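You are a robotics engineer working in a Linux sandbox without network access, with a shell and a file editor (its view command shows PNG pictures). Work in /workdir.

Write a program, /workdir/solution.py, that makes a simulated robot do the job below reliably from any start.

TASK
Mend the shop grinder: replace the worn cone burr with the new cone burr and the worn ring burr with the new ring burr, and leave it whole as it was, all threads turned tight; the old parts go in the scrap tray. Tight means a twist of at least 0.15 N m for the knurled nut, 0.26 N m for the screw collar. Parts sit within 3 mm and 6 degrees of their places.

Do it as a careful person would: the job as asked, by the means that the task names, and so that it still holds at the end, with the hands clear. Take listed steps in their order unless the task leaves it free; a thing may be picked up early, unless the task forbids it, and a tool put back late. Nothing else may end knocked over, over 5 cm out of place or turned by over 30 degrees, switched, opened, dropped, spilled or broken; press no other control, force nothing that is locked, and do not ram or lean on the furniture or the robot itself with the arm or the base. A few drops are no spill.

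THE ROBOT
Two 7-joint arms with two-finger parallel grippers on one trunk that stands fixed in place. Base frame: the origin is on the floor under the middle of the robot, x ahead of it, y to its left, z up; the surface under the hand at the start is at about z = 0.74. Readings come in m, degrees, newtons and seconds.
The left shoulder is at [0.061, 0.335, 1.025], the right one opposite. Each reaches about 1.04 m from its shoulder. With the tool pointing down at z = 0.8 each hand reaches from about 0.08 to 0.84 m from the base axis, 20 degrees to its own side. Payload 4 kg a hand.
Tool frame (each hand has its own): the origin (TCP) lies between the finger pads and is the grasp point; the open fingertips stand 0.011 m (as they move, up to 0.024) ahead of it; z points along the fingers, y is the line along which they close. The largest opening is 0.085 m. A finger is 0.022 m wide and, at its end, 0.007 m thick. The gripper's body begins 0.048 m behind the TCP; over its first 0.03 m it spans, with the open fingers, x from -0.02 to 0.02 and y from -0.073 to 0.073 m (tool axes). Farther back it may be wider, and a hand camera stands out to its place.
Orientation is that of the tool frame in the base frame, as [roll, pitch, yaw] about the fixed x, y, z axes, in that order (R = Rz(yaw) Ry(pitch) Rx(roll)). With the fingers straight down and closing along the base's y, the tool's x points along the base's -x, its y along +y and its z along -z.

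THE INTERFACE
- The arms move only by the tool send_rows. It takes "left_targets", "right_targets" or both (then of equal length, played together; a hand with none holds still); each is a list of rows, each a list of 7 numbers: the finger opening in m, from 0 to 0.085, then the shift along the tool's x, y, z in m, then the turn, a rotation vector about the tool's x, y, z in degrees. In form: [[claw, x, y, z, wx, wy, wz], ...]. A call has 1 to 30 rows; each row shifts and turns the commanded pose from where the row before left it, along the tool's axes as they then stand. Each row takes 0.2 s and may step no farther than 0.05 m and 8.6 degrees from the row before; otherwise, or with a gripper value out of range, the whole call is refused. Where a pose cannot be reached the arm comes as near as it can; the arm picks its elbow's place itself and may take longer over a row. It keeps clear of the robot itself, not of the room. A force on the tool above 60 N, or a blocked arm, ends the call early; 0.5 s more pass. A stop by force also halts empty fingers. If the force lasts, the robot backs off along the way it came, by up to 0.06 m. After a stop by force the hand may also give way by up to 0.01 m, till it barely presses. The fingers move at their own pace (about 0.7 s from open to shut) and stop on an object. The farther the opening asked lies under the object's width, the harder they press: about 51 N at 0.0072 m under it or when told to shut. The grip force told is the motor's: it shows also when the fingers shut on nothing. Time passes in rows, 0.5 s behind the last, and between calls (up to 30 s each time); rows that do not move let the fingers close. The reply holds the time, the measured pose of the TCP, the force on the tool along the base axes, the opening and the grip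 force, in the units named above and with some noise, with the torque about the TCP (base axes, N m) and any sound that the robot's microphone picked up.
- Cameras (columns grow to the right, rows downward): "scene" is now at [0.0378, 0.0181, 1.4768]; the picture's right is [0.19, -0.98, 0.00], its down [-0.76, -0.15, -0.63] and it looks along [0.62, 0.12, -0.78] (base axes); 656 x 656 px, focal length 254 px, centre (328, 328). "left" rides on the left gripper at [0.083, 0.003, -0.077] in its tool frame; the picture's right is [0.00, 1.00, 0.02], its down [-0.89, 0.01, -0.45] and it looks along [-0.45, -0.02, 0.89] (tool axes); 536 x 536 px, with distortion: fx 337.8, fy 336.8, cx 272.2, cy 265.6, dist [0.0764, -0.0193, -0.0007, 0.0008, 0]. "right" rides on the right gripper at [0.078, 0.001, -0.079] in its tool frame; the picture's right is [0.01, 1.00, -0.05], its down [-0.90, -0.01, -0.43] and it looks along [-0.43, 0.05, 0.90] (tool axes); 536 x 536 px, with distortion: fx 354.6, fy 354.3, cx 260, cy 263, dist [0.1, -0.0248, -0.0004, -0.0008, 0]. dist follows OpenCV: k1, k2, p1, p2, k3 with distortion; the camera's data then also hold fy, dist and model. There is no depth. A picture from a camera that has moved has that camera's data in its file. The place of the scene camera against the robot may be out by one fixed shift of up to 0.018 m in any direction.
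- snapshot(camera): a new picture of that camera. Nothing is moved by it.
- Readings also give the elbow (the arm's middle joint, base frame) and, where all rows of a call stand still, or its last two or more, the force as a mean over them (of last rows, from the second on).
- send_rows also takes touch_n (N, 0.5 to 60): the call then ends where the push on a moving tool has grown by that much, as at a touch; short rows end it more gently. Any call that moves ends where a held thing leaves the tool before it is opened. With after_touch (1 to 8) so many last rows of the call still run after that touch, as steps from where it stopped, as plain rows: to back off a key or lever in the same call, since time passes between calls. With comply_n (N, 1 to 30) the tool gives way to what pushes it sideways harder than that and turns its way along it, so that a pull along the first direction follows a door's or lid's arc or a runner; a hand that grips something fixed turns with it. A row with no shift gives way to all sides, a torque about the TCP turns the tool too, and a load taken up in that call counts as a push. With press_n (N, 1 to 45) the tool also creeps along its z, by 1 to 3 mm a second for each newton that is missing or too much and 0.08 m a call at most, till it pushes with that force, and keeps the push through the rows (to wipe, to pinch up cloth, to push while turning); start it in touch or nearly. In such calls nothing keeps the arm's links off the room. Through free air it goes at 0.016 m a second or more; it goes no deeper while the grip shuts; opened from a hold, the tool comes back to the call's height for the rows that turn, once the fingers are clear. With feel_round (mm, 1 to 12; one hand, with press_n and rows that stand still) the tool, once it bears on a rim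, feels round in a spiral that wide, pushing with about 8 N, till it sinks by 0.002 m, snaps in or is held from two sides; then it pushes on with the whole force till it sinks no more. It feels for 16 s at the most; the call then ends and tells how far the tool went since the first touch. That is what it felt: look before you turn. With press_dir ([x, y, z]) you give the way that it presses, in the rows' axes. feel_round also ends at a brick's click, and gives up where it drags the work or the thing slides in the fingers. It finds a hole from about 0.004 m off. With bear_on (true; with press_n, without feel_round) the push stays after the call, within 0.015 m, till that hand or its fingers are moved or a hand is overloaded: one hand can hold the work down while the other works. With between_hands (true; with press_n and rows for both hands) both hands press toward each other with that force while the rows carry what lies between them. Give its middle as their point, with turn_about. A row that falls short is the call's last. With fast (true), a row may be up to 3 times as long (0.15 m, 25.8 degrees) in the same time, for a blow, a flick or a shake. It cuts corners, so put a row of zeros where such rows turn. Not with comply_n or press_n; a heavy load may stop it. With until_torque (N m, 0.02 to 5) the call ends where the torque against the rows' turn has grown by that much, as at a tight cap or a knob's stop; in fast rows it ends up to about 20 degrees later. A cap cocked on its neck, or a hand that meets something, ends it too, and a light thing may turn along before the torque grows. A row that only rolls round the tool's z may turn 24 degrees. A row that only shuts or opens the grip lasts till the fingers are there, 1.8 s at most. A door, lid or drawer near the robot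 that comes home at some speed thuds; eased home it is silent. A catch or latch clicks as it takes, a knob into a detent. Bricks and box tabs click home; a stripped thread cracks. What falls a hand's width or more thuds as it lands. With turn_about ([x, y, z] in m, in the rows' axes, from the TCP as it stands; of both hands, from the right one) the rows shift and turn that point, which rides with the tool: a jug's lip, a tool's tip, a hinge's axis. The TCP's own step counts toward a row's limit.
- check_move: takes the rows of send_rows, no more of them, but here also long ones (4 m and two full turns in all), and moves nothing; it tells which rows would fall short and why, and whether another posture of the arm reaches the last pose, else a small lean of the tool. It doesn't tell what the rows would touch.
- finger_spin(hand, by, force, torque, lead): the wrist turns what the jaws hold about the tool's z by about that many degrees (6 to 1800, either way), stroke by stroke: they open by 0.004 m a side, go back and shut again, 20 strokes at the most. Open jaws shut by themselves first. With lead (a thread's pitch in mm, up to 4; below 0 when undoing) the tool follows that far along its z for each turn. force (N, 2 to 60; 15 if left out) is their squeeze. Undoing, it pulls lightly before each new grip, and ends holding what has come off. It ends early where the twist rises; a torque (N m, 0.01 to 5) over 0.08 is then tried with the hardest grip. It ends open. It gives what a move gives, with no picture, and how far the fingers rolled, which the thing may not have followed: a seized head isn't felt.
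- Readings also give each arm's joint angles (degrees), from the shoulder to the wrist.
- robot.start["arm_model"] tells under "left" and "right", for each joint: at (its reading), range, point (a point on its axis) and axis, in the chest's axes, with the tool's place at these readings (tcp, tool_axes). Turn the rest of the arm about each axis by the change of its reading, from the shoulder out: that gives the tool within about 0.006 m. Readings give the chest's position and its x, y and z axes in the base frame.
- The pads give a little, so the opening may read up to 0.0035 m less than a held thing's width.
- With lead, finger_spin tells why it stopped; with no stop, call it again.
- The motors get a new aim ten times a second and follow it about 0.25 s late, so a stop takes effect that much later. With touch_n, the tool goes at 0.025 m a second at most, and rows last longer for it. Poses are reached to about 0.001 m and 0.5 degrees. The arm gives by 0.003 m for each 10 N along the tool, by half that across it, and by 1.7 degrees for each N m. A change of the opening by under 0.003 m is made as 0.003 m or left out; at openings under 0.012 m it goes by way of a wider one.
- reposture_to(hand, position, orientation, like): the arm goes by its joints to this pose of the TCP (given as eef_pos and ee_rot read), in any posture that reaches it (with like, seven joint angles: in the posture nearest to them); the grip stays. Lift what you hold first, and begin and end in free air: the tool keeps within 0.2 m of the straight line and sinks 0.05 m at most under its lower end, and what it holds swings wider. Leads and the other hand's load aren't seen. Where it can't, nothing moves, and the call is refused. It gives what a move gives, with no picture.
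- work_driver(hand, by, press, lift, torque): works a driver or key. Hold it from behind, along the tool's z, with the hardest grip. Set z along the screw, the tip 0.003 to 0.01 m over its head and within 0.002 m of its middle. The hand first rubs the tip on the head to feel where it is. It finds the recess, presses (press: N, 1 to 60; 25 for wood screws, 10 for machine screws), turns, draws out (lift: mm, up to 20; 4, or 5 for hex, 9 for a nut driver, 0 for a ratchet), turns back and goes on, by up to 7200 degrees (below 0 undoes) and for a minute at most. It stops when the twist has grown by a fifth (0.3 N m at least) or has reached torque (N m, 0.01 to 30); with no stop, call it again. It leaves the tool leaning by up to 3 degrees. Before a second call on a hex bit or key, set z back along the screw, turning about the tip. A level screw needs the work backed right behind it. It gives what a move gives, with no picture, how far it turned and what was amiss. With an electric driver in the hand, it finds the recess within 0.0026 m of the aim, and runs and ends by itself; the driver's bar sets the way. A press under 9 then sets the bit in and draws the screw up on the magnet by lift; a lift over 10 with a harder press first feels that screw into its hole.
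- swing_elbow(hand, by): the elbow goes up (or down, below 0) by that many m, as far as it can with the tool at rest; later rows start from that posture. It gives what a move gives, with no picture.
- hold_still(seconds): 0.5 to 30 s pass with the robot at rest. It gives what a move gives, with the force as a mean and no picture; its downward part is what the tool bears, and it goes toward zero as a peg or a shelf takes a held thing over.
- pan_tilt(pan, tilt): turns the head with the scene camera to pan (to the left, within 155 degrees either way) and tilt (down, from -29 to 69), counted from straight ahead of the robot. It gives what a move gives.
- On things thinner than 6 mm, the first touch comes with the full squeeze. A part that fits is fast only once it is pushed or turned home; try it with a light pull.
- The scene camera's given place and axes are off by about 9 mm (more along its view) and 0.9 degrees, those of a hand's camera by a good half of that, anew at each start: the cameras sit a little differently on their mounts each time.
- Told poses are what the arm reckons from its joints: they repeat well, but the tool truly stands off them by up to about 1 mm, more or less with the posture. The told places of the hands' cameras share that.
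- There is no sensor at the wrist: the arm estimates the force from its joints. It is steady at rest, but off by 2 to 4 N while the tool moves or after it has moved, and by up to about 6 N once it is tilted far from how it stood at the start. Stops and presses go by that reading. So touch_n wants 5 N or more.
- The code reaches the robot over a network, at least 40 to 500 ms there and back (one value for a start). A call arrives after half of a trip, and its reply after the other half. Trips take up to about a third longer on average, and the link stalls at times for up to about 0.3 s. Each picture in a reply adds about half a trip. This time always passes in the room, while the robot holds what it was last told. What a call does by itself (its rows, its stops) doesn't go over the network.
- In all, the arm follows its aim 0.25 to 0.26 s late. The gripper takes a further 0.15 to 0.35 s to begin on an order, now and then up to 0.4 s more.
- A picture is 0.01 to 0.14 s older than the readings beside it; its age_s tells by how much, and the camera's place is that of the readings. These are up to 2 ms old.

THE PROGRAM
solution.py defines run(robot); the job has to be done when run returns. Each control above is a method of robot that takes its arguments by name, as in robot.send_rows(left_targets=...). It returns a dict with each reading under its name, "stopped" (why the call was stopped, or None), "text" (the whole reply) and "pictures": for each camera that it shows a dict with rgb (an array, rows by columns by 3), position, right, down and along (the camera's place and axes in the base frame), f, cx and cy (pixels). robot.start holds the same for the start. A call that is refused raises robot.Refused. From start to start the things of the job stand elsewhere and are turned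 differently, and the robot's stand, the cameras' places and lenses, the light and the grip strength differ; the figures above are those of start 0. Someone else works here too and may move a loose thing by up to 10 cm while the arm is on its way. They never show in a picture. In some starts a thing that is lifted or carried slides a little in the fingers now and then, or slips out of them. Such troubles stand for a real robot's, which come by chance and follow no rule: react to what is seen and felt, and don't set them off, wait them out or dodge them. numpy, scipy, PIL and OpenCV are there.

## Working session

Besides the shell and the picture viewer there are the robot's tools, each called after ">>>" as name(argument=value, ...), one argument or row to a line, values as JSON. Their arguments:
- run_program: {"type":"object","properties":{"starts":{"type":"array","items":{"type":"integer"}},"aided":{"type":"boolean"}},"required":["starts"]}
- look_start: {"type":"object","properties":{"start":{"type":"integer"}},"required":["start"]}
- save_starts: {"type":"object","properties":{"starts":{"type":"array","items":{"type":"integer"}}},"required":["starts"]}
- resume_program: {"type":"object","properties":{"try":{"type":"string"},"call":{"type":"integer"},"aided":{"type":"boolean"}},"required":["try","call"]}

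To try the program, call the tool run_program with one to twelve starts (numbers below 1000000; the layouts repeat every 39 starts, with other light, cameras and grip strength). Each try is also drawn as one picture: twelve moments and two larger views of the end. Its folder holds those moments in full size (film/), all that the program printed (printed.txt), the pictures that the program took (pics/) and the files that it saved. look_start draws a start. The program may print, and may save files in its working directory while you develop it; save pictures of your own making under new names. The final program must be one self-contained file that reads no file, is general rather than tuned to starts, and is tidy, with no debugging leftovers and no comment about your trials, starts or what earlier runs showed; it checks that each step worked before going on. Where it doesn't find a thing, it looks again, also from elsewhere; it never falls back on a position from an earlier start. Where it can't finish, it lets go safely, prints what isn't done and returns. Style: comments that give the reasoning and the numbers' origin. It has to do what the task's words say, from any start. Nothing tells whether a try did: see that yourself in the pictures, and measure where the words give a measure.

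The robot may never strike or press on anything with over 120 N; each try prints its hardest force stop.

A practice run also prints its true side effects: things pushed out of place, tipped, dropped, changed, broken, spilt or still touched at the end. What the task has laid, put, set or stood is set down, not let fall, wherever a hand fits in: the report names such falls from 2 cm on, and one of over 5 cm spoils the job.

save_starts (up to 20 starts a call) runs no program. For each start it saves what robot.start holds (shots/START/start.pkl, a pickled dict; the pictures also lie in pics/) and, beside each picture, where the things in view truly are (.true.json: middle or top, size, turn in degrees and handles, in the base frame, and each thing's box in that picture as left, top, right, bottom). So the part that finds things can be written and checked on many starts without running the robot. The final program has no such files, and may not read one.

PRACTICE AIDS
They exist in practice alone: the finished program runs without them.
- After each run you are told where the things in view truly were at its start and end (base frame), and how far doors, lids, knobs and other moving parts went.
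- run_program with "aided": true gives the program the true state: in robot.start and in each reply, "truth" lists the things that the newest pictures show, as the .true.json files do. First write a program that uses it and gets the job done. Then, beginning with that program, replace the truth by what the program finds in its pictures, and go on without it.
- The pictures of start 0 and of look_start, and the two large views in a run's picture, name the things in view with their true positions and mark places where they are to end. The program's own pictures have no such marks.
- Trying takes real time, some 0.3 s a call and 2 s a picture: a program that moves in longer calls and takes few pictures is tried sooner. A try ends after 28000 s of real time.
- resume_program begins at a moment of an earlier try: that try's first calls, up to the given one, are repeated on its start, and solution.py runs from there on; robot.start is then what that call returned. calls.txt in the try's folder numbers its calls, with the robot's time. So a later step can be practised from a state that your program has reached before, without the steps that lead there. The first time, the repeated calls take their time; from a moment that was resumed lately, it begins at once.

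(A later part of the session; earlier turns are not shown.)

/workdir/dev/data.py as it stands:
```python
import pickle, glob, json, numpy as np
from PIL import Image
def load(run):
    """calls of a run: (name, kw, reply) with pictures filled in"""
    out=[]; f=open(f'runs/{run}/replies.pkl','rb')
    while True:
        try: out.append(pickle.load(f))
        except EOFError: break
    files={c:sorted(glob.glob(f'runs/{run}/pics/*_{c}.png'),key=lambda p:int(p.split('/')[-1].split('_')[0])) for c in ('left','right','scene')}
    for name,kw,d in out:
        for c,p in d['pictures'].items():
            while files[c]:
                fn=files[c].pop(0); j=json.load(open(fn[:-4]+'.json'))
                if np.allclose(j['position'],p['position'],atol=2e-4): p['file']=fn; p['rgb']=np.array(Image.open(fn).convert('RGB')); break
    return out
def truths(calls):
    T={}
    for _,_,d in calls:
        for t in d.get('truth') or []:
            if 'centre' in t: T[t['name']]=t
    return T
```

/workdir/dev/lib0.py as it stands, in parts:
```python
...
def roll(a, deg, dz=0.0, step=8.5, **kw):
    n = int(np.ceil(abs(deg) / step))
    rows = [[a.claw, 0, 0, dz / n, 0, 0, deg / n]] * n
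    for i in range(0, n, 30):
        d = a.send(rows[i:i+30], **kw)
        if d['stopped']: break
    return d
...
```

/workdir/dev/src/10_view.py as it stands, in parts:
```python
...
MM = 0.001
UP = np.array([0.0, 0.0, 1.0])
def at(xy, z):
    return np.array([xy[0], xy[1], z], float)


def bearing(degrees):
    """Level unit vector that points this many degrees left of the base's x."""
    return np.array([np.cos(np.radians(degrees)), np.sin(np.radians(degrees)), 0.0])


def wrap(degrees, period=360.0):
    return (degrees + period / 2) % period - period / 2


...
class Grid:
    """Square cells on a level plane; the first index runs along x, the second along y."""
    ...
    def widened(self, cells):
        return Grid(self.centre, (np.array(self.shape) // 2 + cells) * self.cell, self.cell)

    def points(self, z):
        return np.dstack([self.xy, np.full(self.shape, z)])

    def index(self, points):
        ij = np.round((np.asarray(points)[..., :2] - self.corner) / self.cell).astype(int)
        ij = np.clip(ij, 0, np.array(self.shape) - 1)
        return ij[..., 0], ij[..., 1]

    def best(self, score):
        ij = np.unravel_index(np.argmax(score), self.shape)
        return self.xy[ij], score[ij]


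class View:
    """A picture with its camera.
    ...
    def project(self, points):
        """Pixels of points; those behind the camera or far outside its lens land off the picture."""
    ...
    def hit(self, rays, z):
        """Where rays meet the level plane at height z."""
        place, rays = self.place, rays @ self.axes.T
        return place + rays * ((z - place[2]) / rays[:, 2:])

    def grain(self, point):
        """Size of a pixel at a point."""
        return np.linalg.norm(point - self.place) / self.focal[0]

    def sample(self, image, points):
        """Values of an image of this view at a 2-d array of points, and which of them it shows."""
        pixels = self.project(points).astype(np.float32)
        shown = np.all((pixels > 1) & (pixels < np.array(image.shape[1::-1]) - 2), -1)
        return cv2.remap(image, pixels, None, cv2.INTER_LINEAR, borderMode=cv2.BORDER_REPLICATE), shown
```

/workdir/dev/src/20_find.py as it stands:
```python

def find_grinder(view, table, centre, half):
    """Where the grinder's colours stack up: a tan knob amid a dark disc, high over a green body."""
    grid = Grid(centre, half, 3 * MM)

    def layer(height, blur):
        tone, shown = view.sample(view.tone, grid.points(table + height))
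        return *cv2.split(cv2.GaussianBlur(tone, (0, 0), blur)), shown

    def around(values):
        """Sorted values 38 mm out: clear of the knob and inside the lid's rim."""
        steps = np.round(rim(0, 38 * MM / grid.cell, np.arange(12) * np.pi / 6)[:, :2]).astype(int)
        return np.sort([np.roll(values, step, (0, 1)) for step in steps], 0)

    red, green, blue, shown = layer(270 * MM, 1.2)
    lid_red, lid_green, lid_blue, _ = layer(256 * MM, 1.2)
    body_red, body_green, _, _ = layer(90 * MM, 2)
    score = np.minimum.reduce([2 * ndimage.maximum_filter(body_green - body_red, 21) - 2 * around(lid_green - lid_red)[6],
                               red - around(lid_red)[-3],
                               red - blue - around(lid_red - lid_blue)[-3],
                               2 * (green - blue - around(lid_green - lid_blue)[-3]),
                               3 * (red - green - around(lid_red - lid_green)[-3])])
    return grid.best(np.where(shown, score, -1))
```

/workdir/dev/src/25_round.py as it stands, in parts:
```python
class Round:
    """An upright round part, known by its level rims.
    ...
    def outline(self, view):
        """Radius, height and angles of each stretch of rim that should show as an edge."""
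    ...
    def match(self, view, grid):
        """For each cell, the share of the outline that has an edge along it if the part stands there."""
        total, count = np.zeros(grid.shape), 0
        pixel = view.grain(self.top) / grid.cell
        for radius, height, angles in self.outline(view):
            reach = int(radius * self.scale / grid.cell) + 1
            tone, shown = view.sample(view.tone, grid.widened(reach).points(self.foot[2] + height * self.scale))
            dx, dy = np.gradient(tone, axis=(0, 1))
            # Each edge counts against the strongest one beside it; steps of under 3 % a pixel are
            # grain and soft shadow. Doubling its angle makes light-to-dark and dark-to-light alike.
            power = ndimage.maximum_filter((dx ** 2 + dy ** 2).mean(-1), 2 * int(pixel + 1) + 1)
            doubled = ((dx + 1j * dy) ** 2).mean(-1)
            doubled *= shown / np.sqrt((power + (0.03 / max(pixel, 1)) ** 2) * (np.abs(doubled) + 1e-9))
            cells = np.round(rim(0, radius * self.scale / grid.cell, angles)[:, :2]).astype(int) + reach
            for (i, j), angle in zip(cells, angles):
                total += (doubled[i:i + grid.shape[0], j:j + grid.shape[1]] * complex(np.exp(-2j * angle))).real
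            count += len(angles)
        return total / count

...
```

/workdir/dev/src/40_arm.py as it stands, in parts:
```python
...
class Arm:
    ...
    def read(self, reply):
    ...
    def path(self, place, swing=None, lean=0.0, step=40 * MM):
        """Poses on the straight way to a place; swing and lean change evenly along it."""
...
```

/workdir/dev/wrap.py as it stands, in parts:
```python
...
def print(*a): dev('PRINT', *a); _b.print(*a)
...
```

View /workdir/pics/a.png

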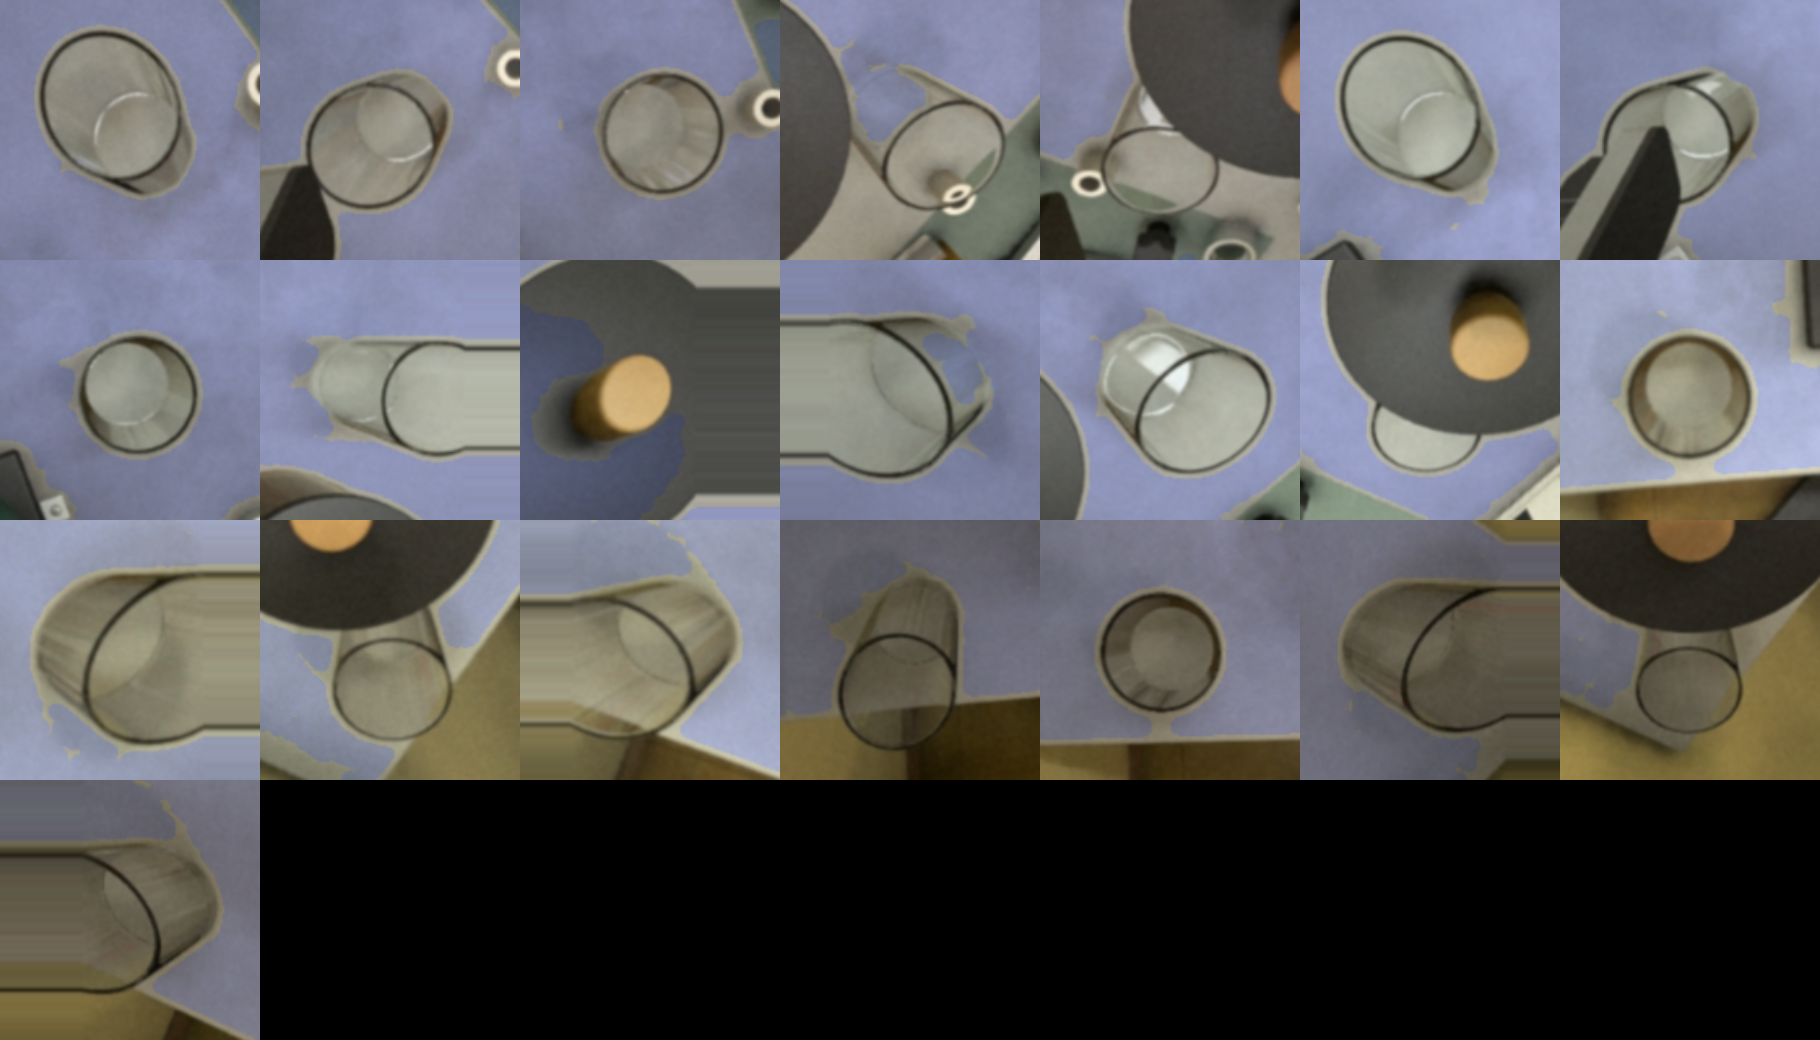

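```bash
cd /workdir && python - <<'E'
s=open('dev/src/10_view.py').read()
s+='''
    def edges(self, grid, z):
        """Edges on a level plane, as complex numbers of length up to 1 with twice the edge's angle.

        Doubling the angle makes light-to-dark and dark-to-light alike. Each edge counts against the
        strongest one beside it; steps of under 3 % a pixel are grain and soft shadow.
        """
        pixel = self.grain(at(grid.centre, z)) / grid.cell
        tone, shown = self.sample(self.tone, grid.points(z))
        dx, dy = np.gradient(tone, axis=(0, 1))
        power = ndimage.maximum_filter((dx ** 2 + dy ** 2).mean(-1), 2 * int(pixel + 1) + 1)
        doubled = ((dx + 1j * dy) ** 2).mean(-1)
        return shown * doubled / np.sqrt((power + (0.03 / max(pixel, 1)) ** 2) * (np.abs(doubled) + 1e-9))

    def shade(self, points):
        """Median lightness and warmth (red over blue) at some points."""
        tone, shown = self.sample(self.tone, points.reshape(1, -1, 3))
        red, green, blue = np.median(tone[shown] if shown.any() else tone[0], 0)
        return np.array([(red + green + blue) / 3, red - blue])
'''
open('dev/src/10_view.py','w').write(s)
s=open('dev/src/25_round.py').read()
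a=s.index('        pixel = view.grain'); b=s.index('            cells = np.round')
s=s[:a]+'''        for radius, height, angles in self.outline(view):
            reach = int(radius * self.scale / grid.cell) + 1
            doubled = view.edges(grid.widened(reach), self.foot[2] + height * self.scale)
'''+s[b:]
open('dev/src/25_round.py','w').write(s)
s=open('dev/src/20_find.py').read()
s+='''

def find_box(views, centre, nearest, farthest):
    """A level rectangle around a point: the bearings of its four sides and how far off they lie."""
    grid = Grid(centre, 1.5 * farthest, farthest / 80)
    edges = sum(view.edges(grid, centre[2]) for view in views)
    bearings = np.arange(0, 360, 0.5)
    offsets = np.arange(nearest, farthest, grid.cell)
    along = np.linspace(-nearest, nearest, 31)[:, None]
    lines = np.array([(edges[grid.index(centre + offsets[:, None, None] * bearing(side) + along * bearing(side + 90))]
                       * np.exp(-2j * np.radians(side))).real.mean(1) for side in bearings])
    fit = ndimage.gaussian_filter1d(lines.max(1).reshape(4, -1).sum(0), 4, mode="wrap")
    sides = np.argmax(fit) + len(fit) * np.arange(4)
    return bearings[sides], offsets[lines[sides].argmax(1)]


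def find_tray(view, centre):
    """Middle and lengthwise direction of the red tray if the view shows all of it, else None."""
    grid = Grid(centre, 0.3, 2 * MM)
    tone, shown = view.sample(view.tone, grid.points(centre[2] + TRAY_HEIGHT))
    redness = cv2.GaussianBlur(tone[..., 0] - tone[..., 1], (0, 0), 1)
    red = shown & (redness > 0.45 + np.median(view.tone[..., 0] - view.tone[..., 1]))
    inside = ndimage.binary_erosion(shown, iterations=2)
    red = ndimage.binary_opening(ndimage.binary_fill_holes(red), iterations=3)
    for contour in cv2.findContours(np.uint8(red), cv2.RETR_EXTERNAL, cv2.CHAIN_APPROX_NONE)[0]:
        cells = contour[:, 0, ::-1]
        middle, size, angle = cv2.minAreaRect(np.float32(cells))
        short, long = np.sort(size) * grid.cell
        filled = cv2.contourArea(contour) > 0.88 * size[0] * size[1]
        if filled and inside[tuple(cells.T)].all() and 0.09 < short < 0.135 and 0.125 < long < 0.18:
            return at(grid.corner + grid.cell * np.array(middle), centre[2]), bearing(angle + 90 * np.argmax(size))
    return None
'''
s=s.replace("\n\ndef find_grinder","\n\nTRAY_HEIGHT = 30 * MM\n\n\ndef find_grinder",1)
open('dev/src/20_find.py','w').write(s)
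E
cat > dev/src/30_bench.py <<'E'


TALLEST = 0.3   # over the table: the grinder, the leaflets and bottles all end below this


def disc(size):
    return cv2.getStructuringElement(cv2.MORPH_ELLIPSE, (size, size))


def bare_ground(view, axis):
    """Masks of the pixels that show the bare table, and the table or its mat; `axis` is the grinder's foot."""
    light = view.tone.mean(-1)
    tint = cv2.GaussianBlur(view.tone - light[..., None], (0, 0), 1.8)
    slope = cv2.GaussianBlur(np.hypot(*np.gradient(cv2.GaussianBlur(light, (0, 0), 0.8))), (0, 0), 1.0)
    rays = view.rays(np.dstack(np.indices(light.shape)[::-1]))

    def from_axis(height):
        return np.linalg.norm((view.hit(rays, axis[2] + height) - axis)[:, :2], axis=1).reshape(light.shape)

    # The lid is as grey and even as the table. The table is what is so all around the grinder,
    # and lighter than the fingers.
    slope[from_axis(0.255) < 0.065] = 1
    near = (from_axis(0) < 0.26) & (slope < 0.02) & (np.linalg.norm(tint, axis=-1) < 0.3)
    if near.sum() < 3000:
        return np.zeros((2, *light.shape), bool)
    near &= light > np.percentile(light[near], 80) - 0.4
    tint, light = tint - np.median(tint[near], 0), light - np.median(light[near])
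    even = (slope < np.clip(3.2 * np.median(slope[near]), 0.011, 0.022)) & (light < 0.3)
    grey = even & (light > -0.5) & (np.linalg.norm(tint, axis=-1) < 0.09)
    green = even & (light > -0.95) & (np.linalg.norm(tint - [-0.05, 0.065, -0.015], axis=-1) < 0.06)

    # Of a glass little shows but the thin dark line of its rim, so all below such a line is left out.
    lines = (cv2.morphologyEx(light, cv2.MORPH_BLACKHAT, disc(7)) > 0.25) & (cv2.dilate(np.uint8(grey), disc(13)) > 0)
    lines = rays[wide_patches(lines, 60).ravel()]
    glass = np.zeros(light.shape, np.uint8)
    for top in view.hit(lines, axis[2] + 0.1):
        ends = view.project([top, at(top, axis[2])]).astype(int)
        cv2.line(glass, ends[0].tolist(), ends[1].tolist(), 1)

    table, mat = (cv2.morphologyEx(np.uint8(mask > glass), cv2.MORPH_OPEN, disc(11)) for mask in (grey, green))
    table = ndimage.binary_propagation(near & wide_patches(table, 9000), mask=table)
    return table, table | wide_patches(mat, 2500)


def wide_patches(mask, area):
    labels, _ = ndimage.label(mask, np.ones((3, 3)))
    return (labels > 0) & (np.bincount(labels.ravel()) > area)[labels]


def carve(views, grid, axis):
    """Greatest height that things can have over each cell: wherever a view sees the ground, its ray is free."""
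    heights = np.full(grid.shape, TALLEST)
    on_table = np.zeros(grid.shape, bool)
    for view in views:
        table, ground = np.uint8(bare_ground(view, axis))
        on_table |= np.logical_and(*view.sample(table, grid.points(axis[2])))
        for level in np.arange(0, TALLEST, 0.01):
            free = np.logical_and(*view.sample(ground, grid.points(axis[2] + level)))
            heights[free] = np.minimum(heights[free], level)
    return heights, on_table
E
cat > dev/t_find.py <<'E'
import sys,time; sys.path.insert(0,'dev')
from data import *
for f in sorted(glob.glob('dev/src/[123]*.py')): exec(open(f).read())
np.set_printoptions(precision=2,suppress=True,linewidth=200)
for run in sorted(p[5:] for p in glob.glob('runs/01[78]_*')):
    C=load(run); mount,foot,scale=pickle.load(open(f'runs/{run}/cal.pkl','rb')); T=truths(C); t0=time.time()
    V=[View(d['pictures']['left'],mount) for n,_,d in C if n=='snapshot' and 'left' in d['pictures']][:9]
    axis=foot-UP*0.236*scale
    b,o=find_box(V,axis+UP*0.008,0.05,0.115); yaw=T['bean hopper']['yaw']+90
    k=np.argmin(np.abs(wrap(b-yaw)))
    tr=[find_tray(v,axis+0.1*bearing(yaw)+0.15*bearing(yaw+90)) for v in V]
    out=f"{run[9:]} plate {wrap(b[k]-yaw):.1f} {np.round(np.roll(o,-k)/scale*1000)} tray {[(i,round(1000*np.linalg.norm((t[0]-T['scrap tray']['centre'])[:2]))) for i,t in enumerate(tr) if t]}"
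    grid=Grid(axis+[0,-0.1,0],[0.3,0.42],1.5*MM)
    for n,p in (('new ring burr',Round([(22.8,22)],18.6,axis,scale)),('new cone burr',Round([(11.2,23.5)],None,axis,scale))):
        S=np.sort([ndimage.maximum_filter(p.match(v,grid),3) for v in V],0)[-3:].mean(0)
        d=np.linalg.norm(grid.xy-T[n]['centre'][:2],axis=-1); xy,f=grid.best(np.where(d>0.015,S,0))
        nm=min(T,key=lambda k:np.linalg.norm(xy-T[k]['centre'][:2]))
        out+=f" {n[4:8]} {S[d<0.004].max():.2f}/{f:.2f} {nm[:7]}"
    print(out,f'{time.time()-t0:.0f}s')
E
python dev/t_find.py; time python dev/t_map.py
```

```text
0 plate 0.5 [60. 64. 98. 65.] tray [(3, 1), (4, 6), (6, 6)] ring 0.86/0.41 white b cone 0.83/0.53 white b 2s
25 plate -0.5 [59. 63. 97. 64.] tray [(3, 1)] ring 0.84/0.35 star kn cone 0.87/0.61 white b 2s
29 plate 0.5 [60. 64. 98. 66.] tray [(3, 1), (6, 6)] ring 0.85/0.43 white b cone 0.90/0.57 white b 2s
34 plate 0.5 [ 60.  61. 104.  65.] tray [(3, 1), (6, 6)] ring 0.88/0.43 new rin cone 0.87/0.59 white b 2s
12 plate 0.5 [60. 64. 97. 66.] tray [(3, 2), (6, 6)] ring 0.87/0.41 white b cone 0.89/0.62 white b 2s
13 plate 0.5 [60. 64. 97. 65.] tray [(3, 2), (4, 2), (6, 7)] ring 0.84/0.39 white b cone 0.88/0.50 white b 2s
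14 plate 1.0 [60. 65. 98. 65.] tray [(3, 0), (4, 3), (6, 4)] ring 0.82/0.40 white b cone 0.87/0.62 white b 2s
15 plate 1.0 [61. 65. 97. 65.] tray [(3, 1), (5, 6), (6, 7)] ring 0.89/0.38 star kn cone 0.85/0.59 white b 2s
17 plate 0.0 [61. 64. 98. 65.] tray [(3, 2), (6, 6)] ring 0.88/0.40 white b cone 0.85/0.58 white b 2s
21 plate 1.0 [ 58.  65. 100.  63.] tray [(3, 3)] ring 0.81/0.37 new rin cone 0.88/0.49 white b 2s
24 plate 0.0 [57. 61. 98. 65.] tray [(3, 1), (6, 6)] ring 0.88/0.38 star kn cone 0.91/0.50 white b 2s
28 plate -0.5 [59. 65. 96. 65.] tray [(3, 1), (4, 3), (6, 4)] ring 0.83/0.41 star kn cone 0.78/0.60 white b 2s
3 plate 0.0 [60. 65. 98. 65.] tray [(3, 1)] ring 0.85/0.36 star kn cone 0.89/0.59 white b 2s
31 plate 0.5 [61. 65. 99. 65.] tray [(3, 2), (6, 4)] ring 0.87/0.40 new rin cone 0.88/0.62 white b 2s
35 plate 0.0 [60. 64. 98. 61.] tray [(3, 1)] ring 0.90/0.44 white b cone 0.88/0.51 white b 2s
38 plate -0.5 [59. 65. 98. 65.] tray [(3, 3)] ring 0.81/0.39 white b cone 0.85/0.61 white b 2s
real	0m27.835s
user	0m44.405s
sys	0m0.184s
```

View /workdir/pics/a.png

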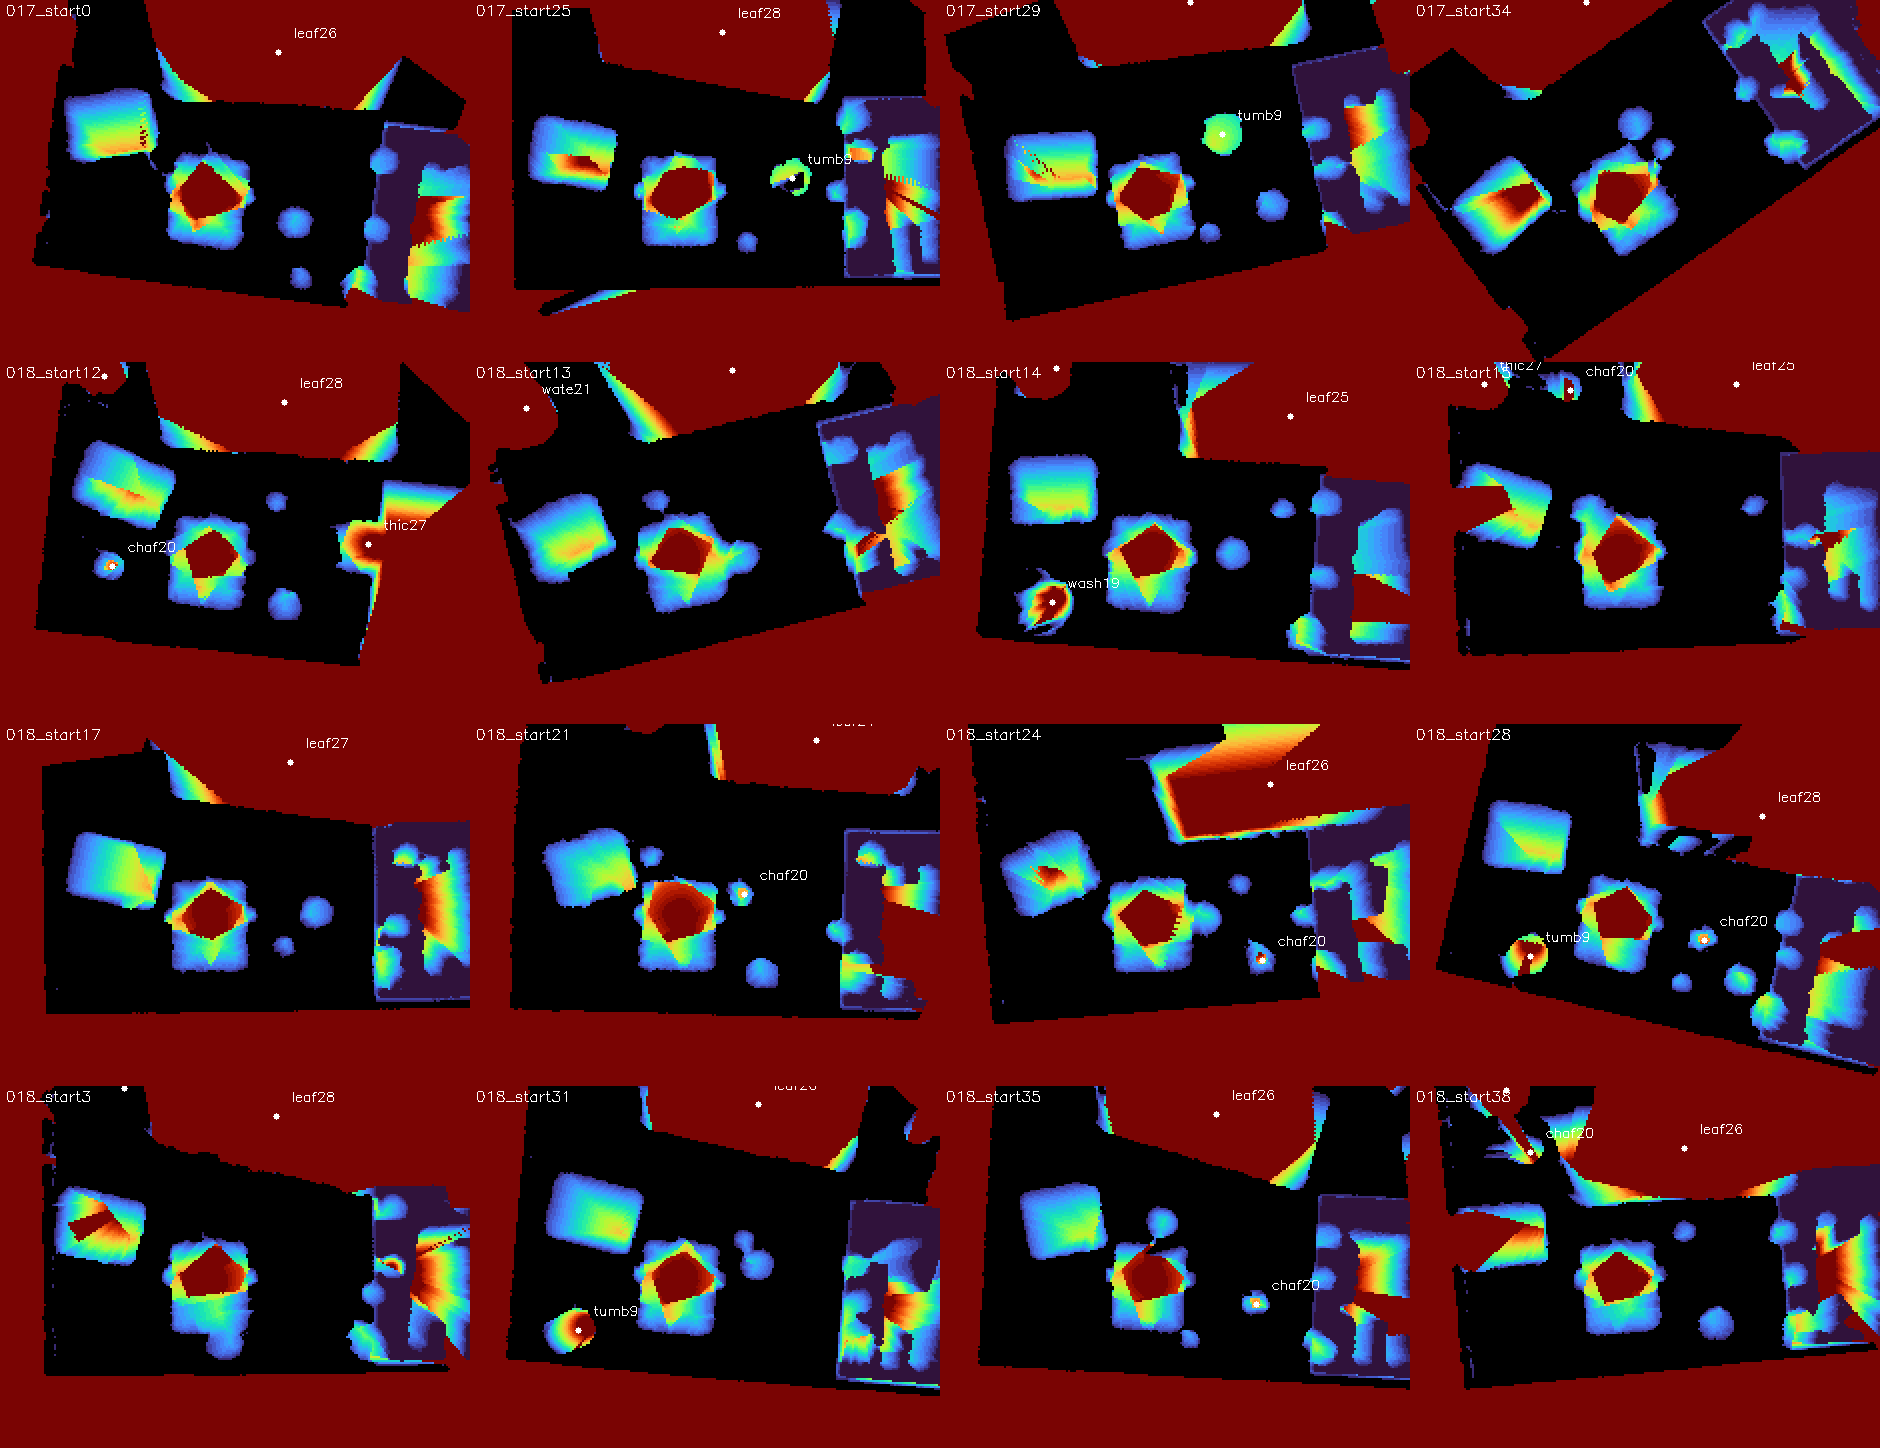

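```bash
cd /workdir && grep -h -A2 -E "^(in|nut|collar):" runs/014_start0/log.txt runs/012_start0/log.txt | cut -c1-210 | head -40; python - <<'E'
import sys; sys.path.insert(0,'dev')
from data import *
for r in ['018_start31','018_start24']:
  C=load(r)
  for i,(n,kw,d) in enumerate(C):
    if n=='snapshot' and 'left' in d['pictures'] and i>14: print(np.round((np.array(d['left_eef_pos'])-C[i-1][2]['left_eef_pos'])*1000,1),np.round(np.array(d['left_ee_rot'])-C[i-1][2]['left_ee_rot'],1),round(d['clock']-C[i-1][2]['clock'],1),d['pictures']['left']['age_s'],end=' | ')
E
```

```text
nut: t=716.9 p=[0.5991 0.1054 0.9128] rot=[-179.9, -0.1, 44.7] w=0.0315 g=0.0 F=[-0.6  0.1 -0.7] T=[ 0.   -0.07  0.02]  the twist at the wrist rose to the torque asked for ['fingers rolled: 49.0', 'strokes: 2',
    knurled nut [0.6, 0.106, 0.895] [0.021, 0.021, 0.017] 159.0 0 [0.887, 0.903]
ring: t=726.2 p=[ 0.537  -0.0678  0.7731] rot=[179.9, 0.2, -69.9] w=0.0459 g=44.0 F=[-0.3  0.2  0.2] T=[-0.02 -0.07 -0.19]   
--
in: t=733.6 p=[0.6005 0.1053 0.8887] rot=[-179.9, 0.1, -19.9] w=0.0459 g=44.1 F=[-1.2 -0.6 -0.4] T=[ 0.07 -0.26 -0.01]  stopped in row 1 (left hand): the force on the tool changed by as much as was asked; the c
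    new ring burr [0.6, 0.106, 0.866] [0.045, 0.046, 0.022] -172.0 0 [0.855, 0.878]
    new ring burr [0.6, 0.106, 0.866] [0.045, 0.046, 0.022] -172.0 0 [0.855, 0.877]
collar: t=741.5 p=[0.4588 0.1994 0.7897] rot=[-179.9, 0.1, -19.9] w=0.0513 g=50.4 F=[-0.9  0.8 -0.3] T=[ 0.02 -0.16 -0.04]   
    screw collar [0.6, 0.106, 0.903] [0.06, 0.06, 0.048] -100.0 0 [0.879, 0.928]
in: t=750.4 p=[0.5992 0.1057 0.9107] rot=[179.8, -0.2, 109.9] w=0.0513 g=48.9 F=[-1.4  0.2  1.1] T=[ 0.02 -0.3  -0.01]  stopped in row 1 (left hand): the force on the tool changed by as much as was asked; the c
    screw collar [0.6, 0.106, 0.885] [0.06, 0.06, 0.048] -101.0 0 [0.861, 0.909]
roll: t=757.8 p=[0.5991 0.1056 0.9102] rot=[179.8, 0.0, -144.9] w=0.0513 g=49.3 F=[-4.4 -0.2  2.1] T=[ 0.01 -0.06 -0.01]   
--
collar: t=907.5 p=[0.5993 0.1055 0.906 ] rot=[179.7, 0.0, -45.4] w=0.0645 g=0.0 F=[-2.   0.1 -0.1] T=[-0.02 -0.26 -0.16]  the twist at the wrist rose to the torque asked for ['fingers rolled: 1.0', 'strokes: 2'
    screw collar [0.6, 0.106, 0.88] [0.06, 0.06, 0.048] -136.0 0 [0.856, 0.904]
tw: t=909.9 p=[0.5991 0.1057 0.906 ] rot=[179.7, 0.0, -46.7] w=0.0516 g=50.1 F=[-2.4  0.1  0.3] T=[-0.03 -0.35  0.3 ]   
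--
in: t=925.6 p=[0.5574 0.0817 0.9814] rot=[180.0, -0.1, -60.1] w=0.0033 g=46.1 F=[-0.5 -0.3  0. ] T=[ 0.05 -0.12 -0.07]  stopped in row 1 (left hand): the force on the tool changed by as much as was asked; the c
    bean hopper [0.6, 0.105, 0.939] [0.1, 0.1, 0.087] -97.0 0 [0.895, 0.983]
    finger guard [0.6, 0.106, 0.938] [0.054, 0.054, 0.061] -97.0 0 [0.908, 0.969]
--
in: t=941.3 p=[0.5997 0.107  1.0138] rot=[180.0, -0.2, -60.1] w=0.024 g=39.4 F=[-1.3  0.1  0.2] T=[ 0.01 -0.21  0.03]  stopped in row 1 (left hand): the force on the tool changed by as much as was asked; the co
    bean hopper [0.6, 0.106, 0.939] [0.1, 0.1, 0.087] -98.0 0 [0.896, 0.982]
    finger guard [0.6, 0.106, 0.938] [0.054, 0.054, 0.061] -98.0 0 [0.908, 0.969]
--
in: t=546.6 p=[0.5986 0.1047 0.8905] rot=[180.0, 0.1, -97.6] w=0.0219 g=45.2 F=[-2.7 -0.5  5.2] T=[-0.19 -0.21 -0.13]   
    new cone burr [0.6, 0.106, 0.867] [0.03, 0.03, 0.024] 83.0 0 [0.855, 0.879]
sp: t=554.7 p=[0.4595 0.0291 0.7664] rot=[179.8, 0.1, -69.7] w=0.0117 g=0.0 F=[-1.1  0.6  0.1] T=[-0.04 -0.13 -0.07]   
--
in: t=560.9 p=[0.5994 0.1051 0.9027] rot=[179.9, 0.0, -19.7] w=0.012 g=0.0 F=[-0.7  0.9  3. ] T=[-0.01 -0.12 -0.02]   
nut: t=569.4 p=[0.4661 0.0883 0.7675] rot=[179.8, 0.1, -69.5] w=0.0195 g=51.3 F=[-1.9  0.3  0.5] T=[-0.05 -0.3  -0.02]   
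    knurled nut [0.6, 0.105, 0.911] [0.021, 0.021, 0.017] 178.0 0 [0.902, 0.919]
in: t=579.3 p=[0.599  0.106  0.9188] rot=[-179.9, -0.1, 110.1] w=0.0195 g=50.8 F=[-0.4  0.3 -0.7] T=[ 0.03 -0.02 -0.09]  stopped in row 1 (left hand): the force on the tool changed by as much as was asked; the 
    knurled nut [0.6, 0.106, 0.9] [0.021, 0.021, 0.017] 177.0 0 [0.891, 0.908]
roll: t=587.8 p=[0.5987 0.1053 0.9184] rot=[-180.0, -0.1, -144.8] w=0.0195 g=50.8 F=[-0.9  1.2  1.7] T=[ 0.02 -0.07  0.  ]   Traceback (most recent call last):
  File "<stdin>", line 6, in <module>
KeyError: 'left_eef_pos'
```

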